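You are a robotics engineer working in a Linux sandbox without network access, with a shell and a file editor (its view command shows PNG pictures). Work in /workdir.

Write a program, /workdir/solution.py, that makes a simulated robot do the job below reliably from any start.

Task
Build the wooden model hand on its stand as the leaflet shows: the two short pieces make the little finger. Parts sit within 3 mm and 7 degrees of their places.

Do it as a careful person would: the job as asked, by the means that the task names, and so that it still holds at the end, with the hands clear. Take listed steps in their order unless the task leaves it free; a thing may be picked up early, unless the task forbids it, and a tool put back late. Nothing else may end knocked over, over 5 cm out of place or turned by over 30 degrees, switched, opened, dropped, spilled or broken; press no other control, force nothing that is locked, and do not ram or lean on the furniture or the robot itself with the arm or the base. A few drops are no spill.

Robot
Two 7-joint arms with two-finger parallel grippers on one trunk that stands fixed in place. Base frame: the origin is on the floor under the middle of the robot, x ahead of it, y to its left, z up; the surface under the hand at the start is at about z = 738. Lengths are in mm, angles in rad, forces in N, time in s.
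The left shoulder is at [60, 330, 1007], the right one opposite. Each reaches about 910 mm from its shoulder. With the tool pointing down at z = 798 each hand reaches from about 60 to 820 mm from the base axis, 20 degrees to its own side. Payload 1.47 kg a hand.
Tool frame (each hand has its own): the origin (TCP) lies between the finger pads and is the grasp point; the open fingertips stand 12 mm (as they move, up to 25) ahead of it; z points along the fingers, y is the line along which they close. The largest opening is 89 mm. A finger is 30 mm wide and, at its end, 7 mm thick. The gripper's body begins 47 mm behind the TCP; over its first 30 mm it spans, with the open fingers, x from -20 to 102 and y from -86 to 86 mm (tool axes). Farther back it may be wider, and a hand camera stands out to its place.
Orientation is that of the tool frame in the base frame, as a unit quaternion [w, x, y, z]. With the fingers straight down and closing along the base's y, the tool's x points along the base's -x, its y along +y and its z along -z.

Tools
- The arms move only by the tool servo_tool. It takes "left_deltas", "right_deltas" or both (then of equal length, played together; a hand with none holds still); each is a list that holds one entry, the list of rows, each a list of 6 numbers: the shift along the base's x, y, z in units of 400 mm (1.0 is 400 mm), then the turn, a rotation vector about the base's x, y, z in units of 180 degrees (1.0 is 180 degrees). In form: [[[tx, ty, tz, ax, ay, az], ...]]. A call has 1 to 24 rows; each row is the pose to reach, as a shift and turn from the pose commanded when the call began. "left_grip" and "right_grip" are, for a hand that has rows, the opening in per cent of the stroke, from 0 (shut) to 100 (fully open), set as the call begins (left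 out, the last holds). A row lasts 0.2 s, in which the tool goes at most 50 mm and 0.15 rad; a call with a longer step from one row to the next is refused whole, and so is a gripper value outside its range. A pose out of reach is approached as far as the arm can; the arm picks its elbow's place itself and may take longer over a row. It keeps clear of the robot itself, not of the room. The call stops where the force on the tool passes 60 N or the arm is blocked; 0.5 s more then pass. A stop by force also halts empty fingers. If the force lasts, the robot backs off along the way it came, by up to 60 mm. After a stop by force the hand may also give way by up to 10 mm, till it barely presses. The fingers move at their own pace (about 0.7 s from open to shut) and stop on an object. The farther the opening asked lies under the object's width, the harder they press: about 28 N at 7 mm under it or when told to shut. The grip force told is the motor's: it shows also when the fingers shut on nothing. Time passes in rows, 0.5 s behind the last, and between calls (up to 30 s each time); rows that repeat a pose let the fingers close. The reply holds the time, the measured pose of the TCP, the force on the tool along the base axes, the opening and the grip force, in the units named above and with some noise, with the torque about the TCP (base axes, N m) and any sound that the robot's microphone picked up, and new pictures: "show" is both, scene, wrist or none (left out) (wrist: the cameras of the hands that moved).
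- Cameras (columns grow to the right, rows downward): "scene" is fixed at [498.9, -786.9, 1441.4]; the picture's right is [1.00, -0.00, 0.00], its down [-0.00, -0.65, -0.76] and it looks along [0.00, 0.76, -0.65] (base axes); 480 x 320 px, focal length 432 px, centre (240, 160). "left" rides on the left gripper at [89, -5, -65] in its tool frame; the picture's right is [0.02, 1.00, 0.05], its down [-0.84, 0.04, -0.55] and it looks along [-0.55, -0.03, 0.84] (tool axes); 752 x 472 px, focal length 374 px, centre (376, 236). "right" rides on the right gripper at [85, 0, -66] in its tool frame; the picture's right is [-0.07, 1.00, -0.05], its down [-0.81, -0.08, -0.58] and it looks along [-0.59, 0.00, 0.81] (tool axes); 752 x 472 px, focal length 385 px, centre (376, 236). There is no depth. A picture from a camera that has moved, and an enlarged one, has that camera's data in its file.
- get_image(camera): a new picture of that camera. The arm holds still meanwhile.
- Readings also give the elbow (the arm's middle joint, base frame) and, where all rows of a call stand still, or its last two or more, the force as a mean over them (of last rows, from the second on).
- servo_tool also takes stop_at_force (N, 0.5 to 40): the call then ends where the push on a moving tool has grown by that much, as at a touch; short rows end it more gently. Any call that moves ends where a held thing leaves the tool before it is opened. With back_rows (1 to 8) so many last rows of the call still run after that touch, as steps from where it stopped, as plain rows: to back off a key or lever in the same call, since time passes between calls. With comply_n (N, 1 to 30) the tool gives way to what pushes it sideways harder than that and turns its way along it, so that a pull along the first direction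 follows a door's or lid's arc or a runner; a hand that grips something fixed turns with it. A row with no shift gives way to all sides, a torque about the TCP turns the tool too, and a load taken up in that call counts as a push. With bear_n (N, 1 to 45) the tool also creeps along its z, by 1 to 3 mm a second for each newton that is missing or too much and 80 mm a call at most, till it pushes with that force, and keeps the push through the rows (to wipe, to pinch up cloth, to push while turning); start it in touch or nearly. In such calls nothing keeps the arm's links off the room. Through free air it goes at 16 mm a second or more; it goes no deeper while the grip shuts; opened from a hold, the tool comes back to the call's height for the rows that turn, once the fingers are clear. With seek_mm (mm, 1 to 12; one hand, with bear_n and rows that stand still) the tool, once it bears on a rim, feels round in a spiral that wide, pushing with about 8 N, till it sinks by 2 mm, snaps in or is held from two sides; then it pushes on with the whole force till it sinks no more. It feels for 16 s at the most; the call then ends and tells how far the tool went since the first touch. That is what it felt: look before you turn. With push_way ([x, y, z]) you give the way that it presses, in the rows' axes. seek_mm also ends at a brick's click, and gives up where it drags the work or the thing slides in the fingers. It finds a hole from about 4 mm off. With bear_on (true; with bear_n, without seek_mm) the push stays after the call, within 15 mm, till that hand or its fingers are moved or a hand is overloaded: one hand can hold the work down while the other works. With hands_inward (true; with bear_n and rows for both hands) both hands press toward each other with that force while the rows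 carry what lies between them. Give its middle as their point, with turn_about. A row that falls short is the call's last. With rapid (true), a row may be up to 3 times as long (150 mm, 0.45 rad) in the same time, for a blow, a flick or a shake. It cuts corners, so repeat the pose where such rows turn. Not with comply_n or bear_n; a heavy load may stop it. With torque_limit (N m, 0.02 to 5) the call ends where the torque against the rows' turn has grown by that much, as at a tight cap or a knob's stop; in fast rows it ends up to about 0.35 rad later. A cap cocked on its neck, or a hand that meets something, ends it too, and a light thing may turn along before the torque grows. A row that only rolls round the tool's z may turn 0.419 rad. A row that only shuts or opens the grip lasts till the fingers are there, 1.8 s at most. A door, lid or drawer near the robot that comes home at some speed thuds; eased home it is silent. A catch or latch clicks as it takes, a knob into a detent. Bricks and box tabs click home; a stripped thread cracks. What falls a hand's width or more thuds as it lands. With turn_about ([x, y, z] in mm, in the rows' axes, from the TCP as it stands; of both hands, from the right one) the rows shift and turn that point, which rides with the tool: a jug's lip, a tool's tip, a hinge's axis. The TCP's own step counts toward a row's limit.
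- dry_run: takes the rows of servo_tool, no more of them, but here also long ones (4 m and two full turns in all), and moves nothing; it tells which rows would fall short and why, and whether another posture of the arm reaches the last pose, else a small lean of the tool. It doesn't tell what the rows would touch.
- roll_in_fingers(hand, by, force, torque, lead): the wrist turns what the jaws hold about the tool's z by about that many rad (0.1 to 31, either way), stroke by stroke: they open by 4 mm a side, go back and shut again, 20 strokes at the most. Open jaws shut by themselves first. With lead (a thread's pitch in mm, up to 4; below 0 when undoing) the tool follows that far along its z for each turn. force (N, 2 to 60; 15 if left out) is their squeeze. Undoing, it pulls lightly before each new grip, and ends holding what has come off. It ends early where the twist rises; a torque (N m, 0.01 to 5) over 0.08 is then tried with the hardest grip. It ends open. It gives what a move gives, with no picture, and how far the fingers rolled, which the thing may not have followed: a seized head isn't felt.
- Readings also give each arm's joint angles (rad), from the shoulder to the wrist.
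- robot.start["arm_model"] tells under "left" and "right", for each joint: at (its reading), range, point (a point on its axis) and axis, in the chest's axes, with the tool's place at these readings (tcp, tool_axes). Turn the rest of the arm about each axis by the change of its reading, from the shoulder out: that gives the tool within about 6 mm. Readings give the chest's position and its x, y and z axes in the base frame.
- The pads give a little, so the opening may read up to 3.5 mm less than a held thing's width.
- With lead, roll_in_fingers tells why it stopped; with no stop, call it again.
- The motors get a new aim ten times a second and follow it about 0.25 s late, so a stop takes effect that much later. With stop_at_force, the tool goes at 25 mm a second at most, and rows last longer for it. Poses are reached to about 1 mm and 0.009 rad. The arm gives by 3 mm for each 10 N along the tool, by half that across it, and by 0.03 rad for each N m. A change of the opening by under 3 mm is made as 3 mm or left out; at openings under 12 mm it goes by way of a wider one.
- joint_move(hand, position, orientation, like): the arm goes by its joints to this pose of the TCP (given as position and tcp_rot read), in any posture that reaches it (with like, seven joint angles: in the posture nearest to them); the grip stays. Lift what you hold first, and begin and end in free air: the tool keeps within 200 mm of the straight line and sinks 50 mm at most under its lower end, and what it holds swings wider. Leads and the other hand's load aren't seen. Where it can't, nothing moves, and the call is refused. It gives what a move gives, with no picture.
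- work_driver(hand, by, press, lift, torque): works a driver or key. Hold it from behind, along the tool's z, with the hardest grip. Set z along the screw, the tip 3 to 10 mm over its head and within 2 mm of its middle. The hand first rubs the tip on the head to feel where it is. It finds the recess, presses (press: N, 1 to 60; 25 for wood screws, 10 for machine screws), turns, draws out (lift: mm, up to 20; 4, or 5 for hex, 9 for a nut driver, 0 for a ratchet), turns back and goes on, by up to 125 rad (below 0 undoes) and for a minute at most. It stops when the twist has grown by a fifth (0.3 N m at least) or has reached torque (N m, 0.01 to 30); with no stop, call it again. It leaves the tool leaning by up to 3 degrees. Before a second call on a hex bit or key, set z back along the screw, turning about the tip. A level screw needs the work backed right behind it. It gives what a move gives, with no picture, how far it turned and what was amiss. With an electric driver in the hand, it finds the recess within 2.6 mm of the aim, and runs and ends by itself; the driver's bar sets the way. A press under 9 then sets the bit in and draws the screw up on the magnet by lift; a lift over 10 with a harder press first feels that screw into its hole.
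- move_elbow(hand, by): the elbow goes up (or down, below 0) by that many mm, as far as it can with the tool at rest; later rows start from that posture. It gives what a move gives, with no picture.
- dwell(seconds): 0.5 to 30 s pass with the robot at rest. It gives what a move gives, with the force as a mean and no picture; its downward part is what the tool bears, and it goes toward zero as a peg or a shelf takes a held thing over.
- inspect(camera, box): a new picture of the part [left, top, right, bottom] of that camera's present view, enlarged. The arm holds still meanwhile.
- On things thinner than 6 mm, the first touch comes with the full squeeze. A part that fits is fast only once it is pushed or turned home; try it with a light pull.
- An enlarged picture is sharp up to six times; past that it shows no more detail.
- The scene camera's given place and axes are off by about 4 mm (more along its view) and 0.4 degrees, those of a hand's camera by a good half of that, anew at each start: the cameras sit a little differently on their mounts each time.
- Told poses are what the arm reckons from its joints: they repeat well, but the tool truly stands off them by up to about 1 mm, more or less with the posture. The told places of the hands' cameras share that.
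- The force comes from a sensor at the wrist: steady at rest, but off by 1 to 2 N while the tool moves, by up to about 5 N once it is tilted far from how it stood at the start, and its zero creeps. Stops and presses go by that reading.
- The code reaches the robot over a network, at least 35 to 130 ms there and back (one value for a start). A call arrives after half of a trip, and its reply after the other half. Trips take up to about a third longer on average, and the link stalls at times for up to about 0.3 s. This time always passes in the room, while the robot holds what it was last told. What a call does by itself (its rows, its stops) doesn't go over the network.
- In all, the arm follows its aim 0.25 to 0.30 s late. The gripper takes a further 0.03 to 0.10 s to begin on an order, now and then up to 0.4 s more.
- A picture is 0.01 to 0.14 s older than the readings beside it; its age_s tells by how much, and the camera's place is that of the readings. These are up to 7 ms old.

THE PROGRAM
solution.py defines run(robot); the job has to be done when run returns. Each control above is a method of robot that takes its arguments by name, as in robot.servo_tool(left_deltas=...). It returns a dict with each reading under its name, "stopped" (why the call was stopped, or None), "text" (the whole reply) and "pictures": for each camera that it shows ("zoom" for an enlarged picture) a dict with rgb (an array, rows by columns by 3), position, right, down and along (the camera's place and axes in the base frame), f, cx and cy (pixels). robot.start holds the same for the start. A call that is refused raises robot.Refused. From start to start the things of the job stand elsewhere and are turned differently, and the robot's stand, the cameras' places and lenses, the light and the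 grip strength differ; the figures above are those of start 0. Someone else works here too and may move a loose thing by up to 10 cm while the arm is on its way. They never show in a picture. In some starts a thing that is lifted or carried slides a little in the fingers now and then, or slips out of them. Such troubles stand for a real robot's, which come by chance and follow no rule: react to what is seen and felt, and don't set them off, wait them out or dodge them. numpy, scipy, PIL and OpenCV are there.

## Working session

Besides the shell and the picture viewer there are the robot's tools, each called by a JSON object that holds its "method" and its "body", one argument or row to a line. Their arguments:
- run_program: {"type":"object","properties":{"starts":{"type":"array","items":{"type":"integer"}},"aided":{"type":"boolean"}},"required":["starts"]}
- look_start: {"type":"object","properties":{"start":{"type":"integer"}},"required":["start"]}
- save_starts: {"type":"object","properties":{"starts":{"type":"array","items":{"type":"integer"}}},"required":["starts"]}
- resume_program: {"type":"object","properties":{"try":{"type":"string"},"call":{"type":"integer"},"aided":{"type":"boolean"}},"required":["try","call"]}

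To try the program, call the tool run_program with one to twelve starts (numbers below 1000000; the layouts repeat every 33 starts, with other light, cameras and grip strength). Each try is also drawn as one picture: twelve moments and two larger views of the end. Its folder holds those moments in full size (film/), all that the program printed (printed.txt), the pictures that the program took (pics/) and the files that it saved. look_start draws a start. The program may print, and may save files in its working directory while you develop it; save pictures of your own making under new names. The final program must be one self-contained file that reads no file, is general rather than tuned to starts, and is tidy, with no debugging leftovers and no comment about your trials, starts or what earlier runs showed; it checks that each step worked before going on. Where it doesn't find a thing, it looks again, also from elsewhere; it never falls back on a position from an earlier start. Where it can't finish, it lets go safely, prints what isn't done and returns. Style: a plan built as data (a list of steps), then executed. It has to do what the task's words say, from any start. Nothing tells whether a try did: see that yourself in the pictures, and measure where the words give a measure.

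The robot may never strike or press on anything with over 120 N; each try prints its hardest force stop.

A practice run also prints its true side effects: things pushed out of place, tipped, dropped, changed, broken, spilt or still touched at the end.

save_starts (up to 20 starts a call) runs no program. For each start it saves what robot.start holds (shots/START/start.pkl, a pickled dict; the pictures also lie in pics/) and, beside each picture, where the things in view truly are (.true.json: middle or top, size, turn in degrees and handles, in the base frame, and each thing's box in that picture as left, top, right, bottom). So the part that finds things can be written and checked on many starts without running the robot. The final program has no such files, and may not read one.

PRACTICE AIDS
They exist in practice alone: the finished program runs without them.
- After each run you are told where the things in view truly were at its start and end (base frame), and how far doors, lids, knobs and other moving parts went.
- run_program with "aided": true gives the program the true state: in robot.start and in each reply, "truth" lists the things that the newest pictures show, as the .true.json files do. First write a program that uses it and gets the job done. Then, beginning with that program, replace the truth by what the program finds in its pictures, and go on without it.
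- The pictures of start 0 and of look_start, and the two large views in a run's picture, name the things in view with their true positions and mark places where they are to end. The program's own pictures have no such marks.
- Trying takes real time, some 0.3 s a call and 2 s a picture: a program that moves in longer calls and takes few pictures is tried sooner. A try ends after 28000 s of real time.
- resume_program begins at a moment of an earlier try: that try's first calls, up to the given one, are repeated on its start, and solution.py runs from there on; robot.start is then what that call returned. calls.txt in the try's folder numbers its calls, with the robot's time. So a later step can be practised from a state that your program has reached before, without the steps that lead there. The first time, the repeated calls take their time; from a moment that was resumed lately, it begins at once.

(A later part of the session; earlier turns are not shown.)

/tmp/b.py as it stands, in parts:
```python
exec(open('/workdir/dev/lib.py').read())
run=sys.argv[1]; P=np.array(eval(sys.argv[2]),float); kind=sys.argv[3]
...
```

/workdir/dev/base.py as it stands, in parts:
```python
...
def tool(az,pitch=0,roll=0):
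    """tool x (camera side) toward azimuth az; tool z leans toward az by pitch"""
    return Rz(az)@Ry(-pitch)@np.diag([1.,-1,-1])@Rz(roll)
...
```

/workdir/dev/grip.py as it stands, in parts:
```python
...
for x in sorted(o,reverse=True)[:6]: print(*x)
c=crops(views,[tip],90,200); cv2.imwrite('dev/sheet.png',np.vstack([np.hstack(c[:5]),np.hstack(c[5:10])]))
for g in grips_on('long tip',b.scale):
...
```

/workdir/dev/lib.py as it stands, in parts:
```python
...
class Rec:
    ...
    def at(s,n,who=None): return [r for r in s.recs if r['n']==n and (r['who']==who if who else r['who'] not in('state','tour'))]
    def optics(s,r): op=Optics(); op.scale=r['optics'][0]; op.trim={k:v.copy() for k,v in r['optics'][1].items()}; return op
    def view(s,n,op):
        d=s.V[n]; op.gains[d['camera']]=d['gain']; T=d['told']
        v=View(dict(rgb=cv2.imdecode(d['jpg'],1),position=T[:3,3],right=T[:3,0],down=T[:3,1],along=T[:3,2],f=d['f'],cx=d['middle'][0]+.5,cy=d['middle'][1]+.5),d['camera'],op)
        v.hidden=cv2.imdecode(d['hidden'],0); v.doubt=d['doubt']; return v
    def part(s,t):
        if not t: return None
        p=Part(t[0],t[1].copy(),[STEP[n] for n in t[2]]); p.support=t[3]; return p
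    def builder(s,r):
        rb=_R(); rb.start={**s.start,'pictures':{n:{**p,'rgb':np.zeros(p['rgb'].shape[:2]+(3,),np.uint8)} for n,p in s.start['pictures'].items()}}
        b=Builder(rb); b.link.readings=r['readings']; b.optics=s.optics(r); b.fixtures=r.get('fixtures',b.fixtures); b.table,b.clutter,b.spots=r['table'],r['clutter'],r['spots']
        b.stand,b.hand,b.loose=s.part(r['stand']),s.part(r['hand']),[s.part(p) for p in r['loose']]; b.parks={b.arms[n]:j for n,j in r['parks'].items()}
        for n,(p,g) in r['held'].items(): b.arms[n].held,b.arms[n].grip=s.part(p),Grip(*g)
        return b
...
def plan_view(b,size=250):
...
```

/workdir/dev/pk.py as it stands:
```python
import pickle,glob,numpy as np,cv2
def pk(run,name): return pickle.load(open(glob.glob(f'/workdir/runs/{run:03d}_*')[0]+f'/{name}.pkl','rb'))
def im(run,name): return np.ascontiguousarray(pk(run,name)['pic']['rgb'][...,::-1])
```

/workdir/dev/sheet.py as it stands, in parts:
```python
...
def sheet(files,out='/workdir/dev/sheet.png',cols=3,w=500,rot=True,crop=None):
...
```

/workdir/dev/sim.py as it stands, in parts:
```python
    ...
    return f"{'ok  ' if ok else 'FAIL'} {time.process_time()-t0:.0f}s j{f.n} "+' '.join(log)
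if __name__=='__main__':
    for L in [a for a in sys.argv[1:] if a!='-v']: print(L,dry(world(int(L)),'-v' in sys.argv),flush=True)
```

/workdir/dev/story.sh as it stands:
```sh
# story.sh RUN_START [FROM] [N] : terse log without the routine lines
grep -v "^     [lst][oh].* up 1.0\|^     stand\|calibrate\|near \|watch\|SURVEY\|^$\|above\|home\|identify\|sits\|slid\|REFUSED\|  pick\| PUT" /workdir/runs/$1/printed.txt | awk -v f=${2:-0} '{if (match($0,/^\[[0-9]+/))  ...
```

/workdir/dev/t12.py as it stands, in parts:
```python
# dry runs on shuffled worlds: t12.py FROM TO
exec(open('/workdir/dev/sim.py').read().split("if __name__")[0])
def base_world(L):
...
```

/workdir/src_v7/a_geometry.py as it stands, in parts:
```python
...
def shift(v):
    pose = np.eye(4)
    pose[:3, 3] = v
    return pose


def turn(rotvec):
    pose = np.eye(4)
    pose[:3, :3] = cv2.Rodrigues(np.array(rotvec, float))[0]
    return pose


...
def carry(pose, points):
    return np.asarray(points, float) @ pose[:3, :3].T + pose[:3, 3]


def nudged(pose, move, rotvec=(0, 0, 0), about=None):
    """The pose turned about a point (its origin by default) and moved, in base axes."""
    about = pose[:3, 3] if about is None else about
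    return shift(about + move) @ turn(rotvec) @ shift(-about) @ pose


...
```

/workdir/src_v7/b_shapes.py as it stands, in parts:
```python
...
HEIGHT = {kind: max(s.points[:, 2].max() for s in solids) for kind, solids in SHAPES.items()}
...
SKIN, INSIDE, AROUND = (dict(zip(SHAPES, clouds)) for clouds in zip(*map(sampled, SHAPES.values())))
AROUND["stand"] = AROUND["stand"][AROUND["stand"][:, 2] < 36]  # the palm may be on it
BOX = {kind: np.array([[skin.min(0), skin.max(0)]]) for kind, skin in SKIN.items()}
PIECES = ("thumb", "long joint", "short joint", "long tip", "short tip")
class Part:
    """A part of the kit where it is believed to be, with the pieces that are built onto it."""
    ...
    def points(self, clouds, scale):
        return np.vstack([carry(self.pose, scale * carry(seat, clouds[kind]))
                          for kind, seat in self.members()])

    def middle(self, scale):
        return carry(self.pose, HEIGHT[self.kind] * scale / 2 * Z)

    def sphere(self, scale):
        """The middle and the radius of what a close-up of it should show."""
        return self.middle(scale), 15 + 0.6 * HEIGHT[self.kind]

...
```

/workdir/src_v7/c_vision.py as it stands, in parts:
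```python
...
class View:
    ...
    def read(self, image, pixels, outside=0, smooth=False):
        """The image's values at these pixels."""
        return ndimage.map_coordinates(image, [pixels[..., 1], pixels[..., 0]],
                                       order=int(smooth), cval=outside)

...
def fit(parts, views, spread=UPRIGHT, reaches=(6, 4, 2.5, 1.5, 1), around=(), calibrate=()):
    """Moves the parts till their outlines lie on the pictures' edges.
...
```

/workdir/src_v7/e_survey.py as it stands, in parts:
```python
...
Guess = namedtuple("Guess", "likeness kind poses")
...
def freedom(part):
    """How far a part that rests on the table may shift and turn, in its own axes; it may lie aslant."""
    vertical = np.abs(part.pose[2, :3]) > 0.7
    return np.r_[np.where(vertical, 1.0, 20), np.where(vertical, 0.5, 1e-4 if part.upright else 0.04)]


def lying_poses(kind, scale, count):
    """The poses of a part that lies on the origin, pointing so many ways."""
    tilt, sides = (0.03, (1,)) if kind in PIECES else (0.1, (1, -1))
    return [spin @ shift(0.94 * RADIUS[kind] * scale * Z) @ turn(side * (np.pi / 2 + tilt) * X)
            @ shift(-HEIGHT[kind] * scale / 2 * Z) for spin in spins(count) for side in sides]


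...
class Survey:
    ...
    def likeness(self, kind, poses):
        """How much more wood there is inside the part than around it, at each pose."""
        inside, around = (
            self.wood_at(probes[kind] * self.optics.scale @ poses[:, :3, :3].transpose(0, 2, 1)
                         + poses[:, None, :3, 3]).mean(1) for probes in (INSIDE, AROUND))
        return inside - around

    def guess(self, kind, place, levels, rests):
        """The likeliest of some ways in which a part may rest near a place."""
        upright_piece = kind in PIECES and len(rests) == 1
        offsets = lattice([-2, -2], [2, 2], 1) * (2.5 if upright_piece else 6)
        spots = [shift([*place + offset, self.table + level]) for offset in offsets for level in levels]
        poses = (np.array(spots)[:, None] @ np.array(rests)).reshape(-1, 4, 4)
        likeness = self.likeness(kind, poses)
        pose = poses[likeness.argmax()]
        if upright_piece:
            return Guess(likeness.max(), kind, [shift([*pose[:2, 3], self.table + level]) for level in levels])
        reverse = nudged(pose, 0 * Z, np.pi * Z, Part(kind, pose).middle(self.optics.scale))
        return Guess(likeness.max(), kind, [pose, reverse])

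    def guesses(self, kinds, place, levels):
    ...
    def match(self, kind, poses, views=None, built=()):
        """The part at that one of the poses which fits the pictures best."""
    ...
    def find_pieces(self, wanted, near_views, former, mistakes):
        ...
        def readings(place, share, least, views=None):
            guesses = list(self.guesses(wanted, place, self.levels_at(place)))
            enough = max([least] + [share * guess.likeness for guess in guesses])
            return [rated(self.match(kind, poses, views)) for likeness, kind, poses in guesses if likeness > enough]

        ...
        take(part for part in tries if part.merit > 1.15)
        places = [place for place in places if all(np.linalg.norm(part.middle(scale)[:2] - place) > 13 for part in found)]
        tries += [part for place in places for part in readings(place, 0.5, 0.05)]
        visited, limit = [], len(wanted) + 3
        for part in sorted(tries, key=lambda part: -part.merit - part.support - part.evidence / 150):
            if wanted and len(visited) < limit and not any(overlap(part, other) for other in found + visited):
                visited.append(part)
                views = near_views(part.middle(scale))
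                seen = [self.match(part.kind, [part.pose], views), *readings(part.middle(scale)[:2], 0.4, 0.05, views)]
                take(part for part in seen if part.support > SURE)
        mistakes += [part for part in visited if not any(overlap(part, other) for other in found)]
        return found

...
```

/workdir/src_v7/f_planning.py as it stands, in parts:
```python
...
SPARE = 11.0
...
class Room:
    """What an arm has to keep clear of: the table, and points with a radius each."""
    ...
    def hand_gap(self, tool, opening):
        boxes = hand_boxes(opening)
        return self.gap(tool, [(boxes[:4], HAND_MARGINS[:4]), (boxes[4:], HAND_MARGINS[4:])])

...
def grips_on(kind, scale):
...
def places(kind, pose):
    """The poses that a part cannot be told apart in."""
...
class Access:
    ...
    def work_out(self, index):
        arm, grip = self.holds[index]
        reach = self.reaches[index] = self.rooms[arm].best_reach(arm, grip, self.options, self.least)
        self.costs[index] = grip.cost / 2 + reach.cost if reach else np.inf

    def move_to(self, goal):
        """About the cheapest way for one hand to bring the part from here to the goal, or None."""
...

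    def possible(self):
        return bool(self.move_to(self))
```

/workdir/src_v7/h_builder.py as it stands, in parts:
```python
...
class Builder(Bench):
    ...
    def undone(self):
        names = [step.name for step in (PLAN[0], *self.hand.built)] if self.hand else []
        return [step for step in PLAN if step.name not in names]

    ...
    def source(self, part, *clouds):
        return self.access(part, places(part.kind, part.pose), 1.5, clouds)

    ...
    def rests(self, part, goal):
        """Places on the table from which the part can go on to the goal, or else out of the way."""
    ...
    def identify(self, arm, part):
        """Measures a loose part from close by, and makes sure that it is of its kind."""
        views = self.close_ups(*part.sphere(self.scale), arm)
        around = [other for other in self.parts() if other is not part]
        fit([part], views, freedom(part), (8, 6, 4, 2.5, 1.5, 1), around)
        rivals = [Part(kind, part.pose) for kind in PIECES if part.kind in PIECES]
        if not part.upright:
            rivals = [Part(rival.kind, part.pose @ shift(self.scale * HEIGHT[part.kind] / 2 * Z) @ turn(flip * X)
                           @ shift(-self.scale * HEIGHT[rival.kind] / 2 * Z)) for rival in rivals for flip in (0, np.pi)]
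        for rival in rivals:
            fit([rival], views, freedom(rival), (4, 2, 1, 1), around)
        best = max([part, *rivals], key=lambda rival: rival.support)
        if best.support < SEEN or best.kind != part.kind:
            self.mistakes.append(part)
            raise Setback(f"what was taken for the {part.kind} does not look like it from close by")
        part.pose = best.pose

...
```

```bash
cd /workdir && python - <<'E'
import sys; sys.path.insert(0,'/workdir/dev'); from ed import sub
sub('b',('''BOX = {kind''','''MIDDLE = {kind: inside.mean(0) * Z for kind, inside in INSIDE.items()}
BOX = {kind'''),('''        return carry(self.pose, HEIGHT[self.kind] * scale / 2 * Z)
''','''        return carry(self.pose, MIDDLE[self.kind] * scale)

    def both_ways(self, scale):
        """Its pose, and the one in which it rests on the same spot the other way round."""
        if self.upright and self.kind in PIECES:
            return [self.pose]
        return [self.pose, nudged(self.pose, 0 * Z, np.pi * Z, self.middle(scale))]
'''))
sub('e',('''            @ shift(-HEIGHT[kind] * scale / 2 * Z) for spin''','''            @ shift(-MIDDLE[kind] * scale) for spin'''),
('''        reverse = nudged(pose, 0 * Z, np.pi * Z, Part(kind, pose).middle(self.optics.scale))
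        return Guess(likeness.max(), kind, [pose, reverse])
''','''        return Guess(likeness.max(), kind, Part(kind, pose).both_ways(self.optics.scale))
'''),
('''                seen = [self.match(part.kind, [part.pose], views), *readings(part.middle(scale)[:2], 0.4, 0.05, views)]
''','''                seen = [self.match(part.kind, part.both_ways(scale), views),
                        *readings(part.middle(scale)[:2], 0.4, 0.05, views)]
'''))
sub('h',('''            rivals = [Part(rival.kind, part.pose @ shift(self.scale * HEIGHT[part.kind] / 2 * Z) @ turn(flip * X)
                           @ shift(-self.scale * HEIGHT[rival.kind] / 2 * Z)) for rival in rivals for flip in (0, np.pi)]
''','''            rivals = [Part(rival.kind, part.pose @ shift(self.scale * MIDDLE[part.kind]) @ turn(flip * X)
                           @ shift(-self.scale * MIDDLE[rival.kind])) for rival in rivals for flip in (0, np.pi)]
'''))
exec(open('/workdir/dev/lib.py').read())
print({k:(round(v[2],1),HEIGHT[k]/2) for k,v in MIDDLE.items()})
E
python /tmp/b.py 031_start424 "(567,-341)" "long joint" | head -12;python /tmp/b.py 031_start401 "(775,-354)" "long joint" | head -12
cat > /tmp/c.py <<'E'
exec(open('/workdir/dev/lib.py').read())
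for run,n in (('031_start401',373),('031_start401',766),('031_start424',199),('031_start424',785)):
    R=Rec(run); r=max([r for r in R.at(n) if r['after'][0][0]=='long joint'],key=lambda r:r['after'][0][3]); op=R.optics(r); views=[R.view(k,op) for k in r['views']]
    p=R.part(r['after'][0])
    for pose in p.both_ways(op.scale):
        q=Part(p.kind,pose); fit([q],views,freedom(q),(8,6,4,3,2,1.5)); print(run,n,q.support,q.middle(op.scale))
E
python /tmp/c.py
```

```text
{'stand': (np.float64(32.8), np.float64(31.1)), 'palm': (np.float64(38.1), np.float64(47.5)), 'thumb': (np.float64(26.5), np.float64(28.0)), 'long joint': (np.float64(18.6), np.float64(23.45)), 'short joint': (np.float64(12.3), np.float64(17.5)), 'long tip': (np.float64(24.9), np.float64(24.55)), 'short tip': (np.float64(17.5), np.float64(18.1))}
608 11 rank 6 d 13.038404810405298 top [ True] wood [0.33]
     0.63 0.34 0.61 -16 [ 576.19 -331.64  759.72]
     0.67 0.36 0.61 -9 [ 573.85 -341.56  749.43]
     0.64 0.25 0.47 -42 [ 567.39 -326.52  749.38]
     0.63 0.17 0.49 -66 [ 574.1  -333.78  749.39]
     0.65 0.51 0.75 37 [ 570.25 -339.76  749.44]
675 11 rank 5 d 15.811388300841896 top [ True] wood [0.3]
     0.55 0.33 0.58 -20 [ 575.72 -331.35  760.22]
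     0.66 0.33 0.57 -22 [ 574.68 -341.01  749.52]
     0.65 0.12 0.39 -93 [ 572.29 -327.9   749.29]
     0.59 0.16 0.46 -75 [ 576.1  -330.38  749.6 ]
     0.61 0.57 0.81 58 [ 570.05 -337.78  750.25]
612 11 rank 2 d 2.23606797749979 top [ True] wood [1.]
     0.59 0.15 0.45 -51 [ 778.1  -351.72  756.83]
     0.63 0.24 0.38 -54 [ 783.47 -339.38  747.84]
     0.73 0.25 0.57 -42 [ 790.13 -352.23  747.15]
     0.78 0.77 1.11 104 [ 779.58 -352.19  748.22]
     0.71 0.77 1.12 105 [ 779.54 -352.18  748.28]
676 11 rank 2 d 14.317821063276353 top [ True] wood [1.]
     0.46 0.21 0.45 -84 [ 788.37 -347.29  757.24]
     0.63 0.19 0.46 -95 [ 788.99 -354.09  747.6 ]
     0.7 0.31 0.61 -37 [ 778.98 -347.89  747.46]
     0.76 0.69 1.05 133 [ 779.6  -351.69  748.28]
     0.7 0.38 0.77 -5 [ 784.25 -349.49  748.59]
031_start401 373 0.5425865956259808 [ 781.36 -351.32  747.61]
031_start401 373 0.8682956159721884 [ 780.   -351.88  747.82]
031_start401 766 0.5674279713868476 [ 781.17 -351.38  747.68]
031_start401 766 0.9007820615464226 [ 779.79 -351.92  747.93]
031_start424 199 0.6476177220708953 [ 570.39 -337.49  749.02]
031_start424 199 0.8412224964141106 [ 569.69 -338.42  748.89]
031_start424 785 0.6370056282332571 [ 570.4  -337.41  749.27]
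031_start424 785 0.8333125344473682 [ 569.71 -338.33  749.1 ]
```

```bash
cd /workdir && python - <<'E'
import sys; sys.path.insert(0,'/workdir/dev'); from ed import sub
sub('b',('''        return self.middle(scale), 15 + 0.6 * HEIGHT[self.kind]
''','''        return carry(self.pose, HEIGHT[self.kind] * scale / 2 * Z), 15 + 0.6 * HEIGHT[self.kind]
'''))
sub('h',('''reach.place.pose[:3, 3], held.middle(self.scale)''','''reach.place.pose[:3, 3], held.sphere(self.scale)[0]'''))
E
sh dev/story.sh 031_start414 0 400 | grep -v "sight\|grasp" | tail -70; grep "short tip \[" runs/031_start414/printed.txt | grep -v near
```

```text
 palm [ 643. -294. 781.] up 1.0 yaw 174 m1.21 s0.79 
[79] CHOOSE palm right [ 643. -294. 736.] cost 5.5+0.3+0.5 z[-0. 0. -1.] to [ 508. -207. 887.]
[91] FAULTS {"little finger's tip": np.str_('late'), 'thumb': np.str_('early')}
[112] NOTE 0.2 mm 0.5 deg
[112] CHOOSE thumb left [671. -72. 737.] cost 0.2+0.0+0.1 z[ 0.64 -0. -0.77] to [ 439. -215. 848.]
[127] DROP early [661.5 -68.5 893.5]
[128] SOUND heard: thud
thumb: the thumb is no longer in the fingers
 palm [ 516. -197. 825.] up 1.0 yaw 17 m1.22 s0.83 
 thumb [631. -21. 747.] up -0.0 yaw -149 m1.26 s0.86 
[164] CHOOSE thumb left [645. -44. 748.] cost 1.4+0.3+0.5 z[-1. -0. -0.] to [ 444. -204. 855.]
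[196] NOTE 0.8 mm 1.8 deg
[196] CHOOSE index finger's joint right [316. 91. 736.] cost 0.0+0.0+0.1 z[ 0. -0. -1.] to [ 485. -208. 891.]
[234] NOTE 0.5 mm 0.5 deg
[234] CHOOSE middle finger's joint right [ 388. -124. 736.] cost 0.0+0.0+0.4 z[ 0. -0. -1.] to [ 509. -199. 897.]
[270] NOTE 0.4 mm 0.1 deg
[270] CHOOSE ring finger's joint right [326. -12. 736.] cost 0.0+0.0+0.4 z[ 0. -0. -1.] to [ 529. -193. 893.]
[278] gone ls short tip 0.01 e-23 d[ 0. 0. -0.] r[-0. 0. 0.]
ring finger's joint: the short tip is no longer where it was
 palm [ 517. -197. 824.] up 1.0 yaw 17 m1.05 s0.72 
[320] CHOOSE ring finger's joint right [326. -11. 736.] cost 0.0+0.0+0.4 z[ 0. -0. -1.] to [ 530. -192. 892.]
[353] NOTE 0.3 mm 0.4 deg
[353] CHOOSE little finger's joint right [497. -18. 736.] cost 0.8+0.0+0.8 z[ 0. -0. -1.] to [ 550. -187. 884.]
[388] NOTE 0.2 mm 0.3 deg
[388] CHOOSE index finger's tip right [365. -82. 735.] cost 0.0+0.0+0.0 z[ 0. -0. -1.] to [ 486. -207. 931.]
[423] NOTE 0.3 mm 0.3 deg
[423] CHOOSE middle finger's tip right [277. 50. 735.] cost 0.0+0.0+0.3 z[ 0. -0. -1.] to [ 509. -199. 937.]
[463] NOTE 0.4 mm 0.4 deg
[463] CHOOSE ring finger's tip right [552. 218. 736.] cost 0.4+0.4+0.6 z[ 0.34 -0. -0.94] to [ 525. -194. 943.]
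[502] NOTE 0.3 mm 0.5 deg
[502] CHOOSE little finger's tip right [ 453. -242. 733.] cost 1.0+0.8+0.0 z[ 0.87 -0. -0.5 ] to [573. -29. 769.]
[532] CHOOSE little finger's tip right [588. -20. 736.] cost 0.1+0.0+0.8 z[ 0. -0. -1.] to [ 549. -186. 911.]
[547] DROP late [ 538.1 -188.8 1005.1]
[548] SOUND heard: thud, thud
little finger's tip: the short tip is no longer in the fingers
 palm [ 516. -196. 824.] up 1.0 yaw 17 m1.05 s0.80 
 short tip [ 709. -136. 742.] up -0.0 yaw 126 m1.20 s0.81
[582] CHOOSE little finger's tip right [ 695. -146. 743.] cost 0.1+0.9+0.9 z[-0.04 -0.98 0.19] to [ 738. -150. 766.]
little finger's tip: the short tip had to be pushed into the open
 palm [ 516. -196. 824.] up 1.0 yaw 18 m1.05 s0.79 
 short tip [693. -92. 743.] up -0.1 yaw 96 m1.28 s0.85
[626] CHOOSE little finger's tip right [675. -93. 744.] cost 0.1+1.0+1.0 z[ 0.11 -0.98 0.13] to [700. -72. 766.]
little finger's tip: the short tip had to be pushed into the open
 palm [ 516. -197. 825.] up 1.0 yaw 18 m1.08 s0.79 
 short tip [ 700. -139. 740.] up -0.1 yaw 145 m1.12 s0.84
little finger's tip: no grip on the short tip is in reach
 palm [ 516. -196. 824.] up 1.0 yaw 18 m1.08 s0.81 
 short tip [ 702. -139. 743.] up -0.0 yaw 145 m1.43 s0.84
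[710] CHOOSE little finger's tip right [ 692. -153. 743.] cost 0.1+0.8+0.8 z[-0.17 -0.98 0.08] to [ 726. -149. 767.]
little finger's tip: the short tip had to be pushed into the open
 palm [ 516. -197. 824.] up 1.0 yaw 18 m0.98 s0.71 
 short tip [614. -96. 740.] up -0.1 yaw 148 m1.09 s0.89
little finger's tip: no grip on the short tip is in reach
 palm [ 516. -196. 824.] up 1.0 yaw 18 m1.05 s0.80 
 short tip [616. -95. 742.] up -0.1 yaw 148 m1.43 s0.78
[792] CHOOSE little finger's tip right [ 607. -110. 743.] cost 0.1+0.6+0.6 z[-0.02 -1. -0.07] to [603. -61. 766.]
little finger's tip: the short tip had to be pushed into the open
 palm [ 516. -196. 824.] up 1.0 yaw 18 m1.06 s0.80 
 short tip [ 651. -110. 740.] up -0.1 yaw -178 m1.15 s0.92
little finger's tip: no grip on the short tip is in reach
 palm [ 516. -197. 824.] up 1.0 yaw 18 m1.07 s0.79 
 short tip [ 653. -109. 743.] up -0.0 yaw -177 m1.37 s0.80
[876] CHOOSE little finger's tip right [ 654. -127. 744.] cost 0.1+0.4+0.4 z[-0.02 -0.98 0.2 ] to [653. -83. 766.]
[882] STOP servo_tool 6: F
little finger's tip: the short tip had to be pushed into the open
Not done: little finger's tip
[885] END
     short tip [ 453. -242.  751.] up 1.0 yaw -0 m1.18 s0.90 
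     short tip [ 456. -242.  752.] up 1.0 yaw -0 m1.24 s0.75
     short tip [ 453. -242.  751.] up 1.0 yaw -0 m1.32 s0.85
     short tip [ 709. -136.  742.] up -0.0 yaw 126 m1.20 s0.81
     short tip [693. -92. 743.] up -0.1 yaw 96 m1.28 s0.85
     short tip [ 700. -139.  740.] up -0.1 yaw 145 m1.12 s0.84
     short tip [ 702. -139.  743.] up -0.0 yaw 145 m1.43 s0.84
     short tip [614. -96. 740.] up -0.1 yaw 148 m1.09 s0.89
     short tip [616. -95. 742.] up -0.1 yaw 148 m1.43 s0.78
     short tip [ 651. -110.  740.] up -0.1 yaw -178 m1.15 s0.92
     short tip [ 653. -109.  743.] up -0.0 yaw -177 m1.37 s0.80
```

View /workdir/runs/031_start414/film.png

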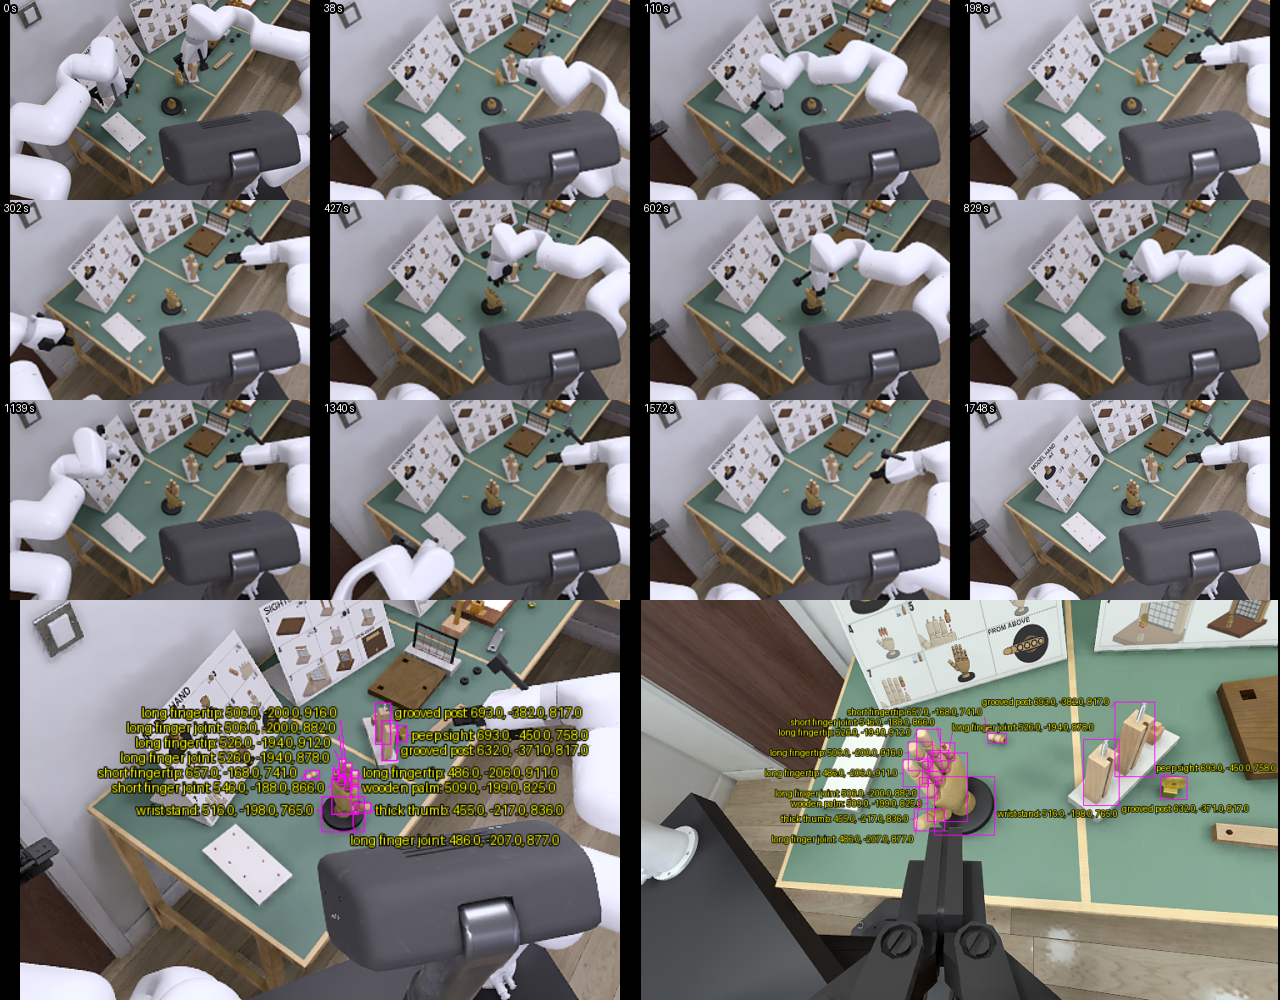

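```bash
cd /workdir && cat dev/sim.py; cat > /tmp/d.py <<'E'
exec(open('/workdir/dev/sim.py').read().split("if __name__")[0])
R=Rec('031_start414'); st=[r for r in R.recs if r['who']=='state' and r['n']==792][0]
b=R.builder(st); step=b.undone()[0]; part=b.loose[0]; print(b.scale,b.table,part.pose,b.spots)
G=grips_on(part.kind,b.scale)
for g in G: print(round(g.cost,1),g.scant,g.tool[:3,3],round(np.degrees(np.arctan2(g.tool[0,2],-g.tool[2,2]))),round(g.width))
src=b.source(part); print('possible',src.possible())
for i in range(len(src.holds)): src.work_out(i)
print([(src.holds[i][0].name,G.index(src.holds[i][1]) if 0 else i%len(G),round(src.costs[i],1)) for i in np.flatnonzero(np.isfinite(src.costs))])
goal=b.goal(part,step)
for r in b.rests(part,goal): print(r.options[0].pose[:3,3],r.options[0].pose[:3,2],bool(src.move_to(r)))
cv2.imwrite('dev/sheet.png',plan_view(b))
E
python /tmp/d.py
```

```text
# kinematic dry run of the plan on stored worlds: sim.py [-v] L...
import os; os.environ['OMP_NUM_THREADS']=os.environ['OPENBLAS_NUM_THREADS']='1'
exec(open('/workdir/dev/lib.py').read()); cv2.setNumThreads(1)
class Fake:
    class Refused(Exception): pass
    def __init__(s,b): s.b=b; s.r=dict(b.link.readings,stopped=None); s.start=b.link.robot.start; s.n=0; s.width=0; s.lim=1
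    def set(s,a,j):
        T=a.frames(j)[0]; x,y,z,w=Rotation.from_matrix(T[:3,:3]).as_quat()
        s.r={**s.r,a.name+'_position':T[:3,3],a.name+'_tcp_rot':[w,x,y,z],a.name+'_joint angles':j}; return s.r
    def joint_move(s,hand,position,orientation,like): s.n+=1; return s.set(s.b.arms[hand],np.array(like))
    def servo_tool(s,**k):
        for a in s.b.arms.values():
            if a.name+'_deltas' in k:
                row=np.array(k[a.name+'_deltas'][0][-1]); goal=nudged(a.frames(a.joints)[0],row[:3]*400,row[3:]*np.pi); j=a.joints
                for _ in range(12):
                    J,e=a.slope(j,goal); d=J.T@np.linalg.solve(J@J.T+1e-4*np.eye(6),e); j=j+d*min(1,.1/max(abs(d).max(),1e-9))
                s.set(a,j)
            if a.name+'_grip' in k: s.r={**s.r,a.name+'_opening':k[a.name+'_grip']*STROKE/100 or s.width-1}
        return s.r
def dry(b,verbose=False,steps=None):
    f=b.link.robot=Fake(b); log=[]; b.close_up=lambda *a:[]; b.check_unmoved=lambda *a:None; b.identify=lambda *a:None; b.review=lambda:None
    def loc(p,*a): p.support=1; return p
    b.locate=loc; cnt=[0]
    def look(w):
        cnt[0]+=1
        if cnt[0]>1: raise KeyError('survey')
    b.take_stock=look
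    b.sight=lambda arm,reach,step,c=0:aligned(arm.held,(b.hand or b.stand).seat(step,b.scale) if step else reach.place.pose,arm.held.kind=='palm')
    b.press_home=lambda arm,goal,*a:not arm.slide(goal@arm.grip.tool)
    pick,put=b.pick,b.put
    def pk(m):
        f.width=m.grip.width; log.append(f"{m.arm.name[0]}{np.degrees(np.arccos(-m.grip.tool[2,2])):.0f}{'p' if m.grip.width<8 else ''}{'_' if m.part.pose[2,2]<.7 else ''}/{m.cost:.1f}"); pick(m)
        if verbose: print(m.part.kind,m.arm.name,m.take.tool[:3,3],m.take.tool[:3,2],'grip',m.grip.tool[:3,3],m.grip.tool[:3,2],np.array([m.grip.cost,m.take.cost,m.give.cost]),m.give.tool[:3,2],round(time.process_time()-t0,1))
    def pt(arm,reach,step=None):
        if reach.place.lift<LIFT: log[-1]+='s'
        if not step: log[-1]+='>REST' if reach.place.pose[2,2]>.7 else '>LAY'
        return put(arm,reach,step)
    def ps(m):
        log.append(f"PUSH{m.arm.name[0]}{(m.take.place.up[:2]*m.take.place.lift).round()}")
        try: push(m)
        except Setback as e:
            if 'pushed' not in str(e): raise
        m.part.pose=nudged(m.part.pose,m.take.place.up*m.take.place.lift)
    push=b.push; b.push=ps; b.inland=np.ones(GRID_SIZE,bool) if b.inland is None else b.inland
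    deliver=b.deliver
    def dl(arm,step):
        p=arm.held
        try: deliver(arm,step)
        except BadGrip:
            log[-1]+='>LETGO'; p.pose=nudged(p.pose,(b.table-p.points(SKIN,b.scale)[:,2].min())*Z); b.loose.append(p)
    b.deliver=dl
    b.pick,b.put=pk,pt; t0=time.process_time()
    if not b.parks:
        b.aim_parks(b.stand.middle(b.scale))
        for a,j in b.parks.items(): b.link.readings=f.set(a,j); a.set_opening(14)
    try: b.execute(); ok=not b.undone(); b.park()
    except (KeyError,Setback) as e: ok=False
    return f"{'ok  ' if ok else 'FAIL'} {time.process_time()-t0:.0f}s j{f.n} "+' '.join(log)
if __name__=='__main__':
    for L in [a for a in sys.argv[1:] if a!='-v']: print(L,dry(world(int(L)),'-v' in sys.argv),flush=True)
0.9601036342023462 735.5256717423723 [[  -0.85    0.03    0.53  606.97]
 [   0.53    0.07    0.85 -109.89]
 [  -0.01    1.     -0.08  743.12]
 [   0.      0.      0.      1.  ]] [array([508.  , -56.  , 735.53]), array([424.  , -92.  , 735.53]), array([588.  , -12.  , 735.53]), array([ 652.  , -184.  ,  735.53]), array([308.  ,  16.  , 735.53]), array([ 704.  , -108.  ,  735.53]), array([ 404.  , -180.  ,  735.53])]
2.3 True [-9.55  0.   32.41] -20 14
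2.2 True [-7.05  0.   38.99] -20 14
1.3 False [-3.55  0.   41.13] -20 14
0.4 False [-0.05  0.   39.76] -20 14
0.1 False [ 3.45  0.   38.73] -20 14
0.3 False [-6.    0.   38.19] 0 14
0.1 False [-3.5   0.   38.19] 0 14
0.0 False [ 0.    0.   38.19] 0 14
0.1 False [ 3.5   0.   38.19] 0 14
0.5 False [ 7.    0.   38.19] 0 14
1.0 False [-13.64   0.    34.97] 20 14
0.4 False [-11.14   0.    35.65] 20 14
0.1 False [-7.64  0.   37.02] 20 14
0.1 False [-4.14  0.   38.39] 20 14
0.3 False [-0.64  0.   39.76] 20 14
1.3 False [-18.55   0.    30.41] 40 14
0.6 False [-16.05   0.    32.34] 40 14
0.4 False [-12.55   0.    35.56] 40 14
0.3 False [-9.05  0.   38.13] 40 14
1.0 False [-5.55  0.   41.34] 40 14
1.0 True [-20.13   0.    29.16] 60 14
1.0 True [-17.63   0.    33.49] 60 14
1.1 False [-14.13   0.    38.69] 60 14
1.1 False [-10.63   0.    36.69] 60 14
1.1 False [-7.13  0.   34.69] 60 14
1.5 True [-19.01   0.    33.9 ] 75 14
1.2 False [-16.51   0.    33.13] 75 14
1.2 False [-13.01   0.    32.35] 75 14
1.2 False [-9.51  0.   31.31] 75 14
1.2 False [-6.01  0.   30.28] 75 14
1.5 False [-15.98   0.    28.21] 90 14
1.5 False [-13.48   0.    28.21] 90 14
1.5 False [-9.98  0.   28.21] 90 14
1.5 False [-6.48  0.   28.21] 90 14
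1.5 False [-2.98  0.   28.21] 90 14
2.3 False [19.6   0.   22.18] -110 14
1.5 False [15.98  0.   28.21] -90 14
1.5 True [19.01  0.   33.9 ] -75 14
1.0 True [20.13  0.   29.16] -60 14
1.3 False [18.55  0.   30.41] -40 14
2.3 False [-19.6    0.    22.18] 110 14
2.8 False [-20.13   0.    19.21] 120 14
2.0 True [-9.55  0.   28.59] -20 14
1.9 True [-7.05  0.   35.17] -20 14
1.1 False [-3.55  0.   37.3 ] -20 14
0.3 False [-0.05  0.   35.94] -20 14
0.1 False [ 3.45  0.   34.91] -20 14
0.3 False [-6.    0.   34.36] 0 14
0.0 False [-3.5   0.   34.36] 0 14
0.0 False [ 0.    0.   34.36] 0 14
0.0 False [ 3.5   0.   34.36] 0 14
0.5 False [ 7.    0.   34.36] 0 14
1.1 False [-13.64   0.    31.15] 20 14
0.5 False [-11.14   0.    31.83] 20 14
0.1 False [-7.64  0.   33.2 ] 20 14
0.1 False [-4.14  0.   34.57] 20 14
0.2 False [-0.64  0.   35.94] 20 14
1.3 False [-18.55   0.    26.59] 40 14
0.8 False [-16.05   0.    28.52] 40 14
0.3 False [-12.55   0.    31.73] 40 14
0.2 False [-9.05  0.   34.3 ] 40 14
0.7 False [-5.55  0.   37.52] 40 14
0.9 False [-20.13   0.    25.34] 60 14
0.8 False [-17.63   0.    29.67] 60 14
0.8 False [-14.13   0.    34.86] 60 14
0.8 False [-10.63   0.    32.86] 60 14
0.8 False [-7.13  0.   30.86] 60 14
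1.3 True [-19.01   0.    30.08] 75 14
1.0 False [-16.51   0.    29.3 ] 75 14
1.0 False [-13.01   0.    28.53] 75 14
1.0 False [-9.51  0.   27.49] 75 14
0.9 False [-6.01  0.   26.46] 75 14
1.3 False [-15.98   0.    24.38] 90 14
1.3 False [-13.48   0.    24.38] 90 14
1.3 False [-9.98  0.   24.38] 90 14
1.3 False [-6.48  0.   24.38] 90 14
1.3 False [-2.98  0.   24.38] 90 14
2.1 False [19.6   0.   18.36] -110 14
1.3 False [15.98  0.   24.38] -90 14
1.3 True [19.01  0.   30.08] -75 14
0.9 False [20.13  0.   25.34] -60 14
1.3 False [18.55  0.   26.59] -40 14
2.1 False [-19.6    0.    18.36] 110 14
2.5 False [-20.13   0.    15.38] 120 14
3.6 True [-9.55  0.   39.36] -20 14
3.6 True [-7.05  0.   45.94] -20 14
2.5 True [-3.55  0.   48.08] -20 14
1.4 False [-0.05  0.   46.71] -20 14
1.2 False [ 3.45  0.   45.68] -20 14
1.2 False [-6.    0.   45.14] 0 14
1.0 False [-3.5   0.   45.14] 0 14
1.0 False [ 0.    0.   45.14] 0 14
1.0 False [ 3.5   0.   45.14] 0 14
1.4 False [ 7.    0.   45.14] 0 14
1.5 False [-13.64   0.    41.92] 20 14
1.1 False [-11.14   0.    42.61] 20 14
1.2 False [-7.64  0.   43.97] 20 14
1.2 False [-4.14  0.   45.34] 20 14
1.3 False [-0.64  0.   46.71] 20 14
1.6 False [-18.55   0.    37.37] 40 14
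1.5 False [-16.05   0.    39.29] 40 14
1.5 False [-12.55   0.    42.51] 40 14
1.5 False [-9.05  0.   45.08] 40 14
2.4 False [-5.55  0.   48.29] 40 14
2.3 True [-20.13   0.    36.11] 60 14
2.3 True [-17.63   0.    40.44] 60 14
2.7 True [-14.13   0.    45.64] 60 14
2.7 False [-10.63   0.    43.64] 60 14
2.7 False [-7.13  0.   41.64] 60 14
2.8 True [-19.01   0.    40.85] 75 14
2.8 False [-16.51   0.    40.08] 75 14
2.8 False [-13.01   0.    39.3 ] 75 14
2.8 False [-9.51  0.   38.27] 75 14
2.8 False [-6.01  0.   37.23] 75 14
3.1 False [-15.98   0.    35.16] 90 14
3.1 False [-13.48   0.    35.16] 90 14
3.1 False [-9.98  0.   35.16] 90 14
3.1 False [-6.48  0.   35.16] 90 14
3.1 False [-2.98  0.   35.16] 90 14
3.9 False [19.6   0.   29.13] -110 14
3.1 False [15.98  0.   35.16] -90 14
2.8 True [19.01  0.   40.85] -75 14
2.3 True [20.13  0.   36.11] -60 14
1.6 False [18.55  0.   37.37] -40 14
3.9 False [-19.6    0.    29.13] 110 14
4.4 False [-20.13   0.    26.16] 120 14
6.0 False [17.31  0.   17.38] -90 35
6.0 False [17.31  0.   17.38] -90 35
7.1 False [ 17.31 -11.    17.38] -90 35
7.1 False [17.31 11.   17.38] -90 35
7.1 False [17.31 11.   17.38] -90 35
7.1 False [ 17.31 -11.    17.38] -90 35
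6.2 False [15.94  6.74 17.38] -90 35
6.2 False [15.94  6.74 17.38] -90 35
7.3 False [20.23 -3.39 17.38] -90 35
7.3 False [11.66 16.87 17.38] -90 35
7.3 False [11.66 16.87 17.38] -90 35
7.3 False [20.23 -3.39 17.38] -90 35
6.2 False [15.94 -6.74 17.38] -90 35
6.2 False [15.94 -6.74 17.38] -90 35
7.3 False [ 11.66 -16.87  17.38] -90 35
7.3 False [20.23  3.39 17.38] -90 35
7.3 False [20.23  3.39 17.38] -90 35
7.3 False [ 11.66 -16.87  17.38] -90 35
6.6 False [12.06 12.42 17.38] -90 35
6.6 False [12.06 12.42 17.38] -90 35
7.7 False [19.95  4.75 17.38] -90 35
7.7 False [ 4.17 20.08 17.38] -90 35
7.7 False [ 4.17 20.08 17.38] -90 35
7.7 False [19.95  4.75 17.38] -90 35
6.6 False [ 12.06 -12.42  17.38] -90 35
6.6 False [ 12.06 -12.42  17.38] -90 35
7.7 False [  4.17 -20.08  17.38] -90 35
7.7 False [19.95 -4.75 17.38] -90 35
7.7 False [19.95 -4.75 17.38] -90 35
7.7 False [  4.17 -20.08  17.38] -90 35
possible True
[('left', np.int64(127), np.float64(5.0)), ('left', np.int64(129), np.float64(6.0)), ('left', np.int64(131), np.float64(5.3)), ('left', np.int64(141), np.float64(5.0)), ('left', np.int64(153), np.float64(5.1)), ('right', np.int64(126), np.float64(4.3)), ('right', np.int64(127), np.float64(3.8)), ('right', np.int64(128), np.float64(4.8)), ('right', np.int64(129), np.float64(4.4)), ('right', np.int64(130), np.float64(4.9)), ('right', np.int64(131), np.float64(4.3)), ('right', np.int64(134), np.float64(6.4)), ('right', np.int64(137), np.float64(6.0)), ('right', np.int64(141), np.float64(5.1)), ('right', np.int64(142), np.float64(5.6)), ('right', np.int64(153), np.float64(5.3))]
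[508.   -56.   735.53] [0. 0. 1.] False
[424.   -92.   735.53] [0. 0. 1.] False
[588.   -12.   735.53] [0. 0. 1.] False
[ 652.   -184.    735.53] [0. 0. 1.] False
[308.    16.   735.53] [0. 0. 1.] False
[ 704.   -108.    735.53] [0. 0. 1.] False
[ 404.   -180.    735.53] [0. 0. 1.] False
```

```bash
cd /workdir && cat > /tmp/e.py <<'E'
exec(open('/workdir/dev/sim.py').read().split("if __name__")[0])
import collections
DIP=float(sys.argv[1])
for kind in PIECES:
    for scale in (0.93,1.0):
        out=[]
        for tilt,dz in ((0.03,0),(0.09,0),(0.09,-1.5),(0.09,-3),(0.03,1.5)):
            pose=turn((np.pi/2+tilt)*X)@shift(-MIDDLE[kind]*scale)
            pose=shift((dz-Part(kind,pose).points(SKIN,scale)[:,2].min())*Z)@pose
            room=Room(0,[np.array([[1e3,0,0,0]])]); c=collections.Counter()
            for g in grips_on(kind,scale):
                if g.scant or g.cost>=6 and g.width>25: continue
                if any(min(room.hand_gap(nudged(p.pose@g.tool,p.dip*Z),w) for w in (g.width-1.2,g.width+SPARE))>1.5 for p in places(kind,pose)): c[int(round(np.degrees(np.arctan2(g.tool[0,2],-g.tool[2,2]))))]+=1
            out.append(','.join(f"{k}" for k in sorted(c) if k>0) or '-')
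        print(kind,scale,' | '.join(out))
E
python /tmp/e.py 5.5; python /tmp/e.py 8
```

```text
thumb 0.93 60,75,90,110,120 | 60,75,90,110,120 | 60,75,90,110,120 | 60,90,110,120 | 60,75,90,110,120
thumb 1.0 60,75,90,110,120 | 60,75,90,110,120 | 60,75,90,110,120 | 60,90,110,120 | 60,75,90,110,120
long joint 0.93 60,75,90,110,120 | 60,90,110,120 | 60,90,110,120 | 60,110,120 | 60,75,90,110,120
long joint 1.0 60,75,90,110,120 | 60,75,90,110,120 | 60,90,110,120 | 60,110,120 | 60,75,90,110,120
short joint 0.93 90,110,120 | 90,110,120 | 110,120 | - | 75,90,110,120
short joint 1.0 90,110,120 | 90,110,120 | 110,120 | 110 | 75,90,110,120
long tip 0.93 60,90,110,120 | 60,90,110,120 | 60,90,110,120 | 110,120 | 60,75,90,110,120
long tip 1.0 60,90,110,120 | 60,90,110,120 | 60,90,110,120 | 60,110,120 | 60,75,90,110,120
short tip 0.93 60,90,110,120 | 60,90,110,120 | 110,120 | - | 60,90,110,120
short tip 1.0 60,90,110,120 | 60,90,110,120 | 60,110,120 | - | 60,75,90,110,120
thumb 0.93 60,75,90 | 60,75,90 | 75,90 | 75,90 | 60,75,90
thumb 1.0 60,75,90 | 60,75,90 | 60,75,90 | 75,90 | 60,75,90
long joint 0.93 90,110,120 | 90,110,120 | 90,110,120 | 90,110,120 | 75,90,110,120
long joint 1.0 90,110 | 90,110 | 90,110 | 90,110 | 75,90,110
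short joint 0.93 90,110,120 | 90,110,120 | 90,110,120 | 110,120 | 90,110,120
short joint 1.0 90,110,120 | 90,110,120 | 90,110,120 | 90,110,120 | 75,90,110,120
long tip 0.93 75,90 | 75,90 | 75,90 | 90 | 75,90
long tip 1.0 75,90 | 75,90 | 75,90 | 90 | 60,75,90
short tip 0.93 90,110,120 | 90,110,120 | 90,110,120 | 110,120 | 90,110,120
short tip 1.0 90,120 | 90,120 | 90,120 | 90,120 | 90,120
```

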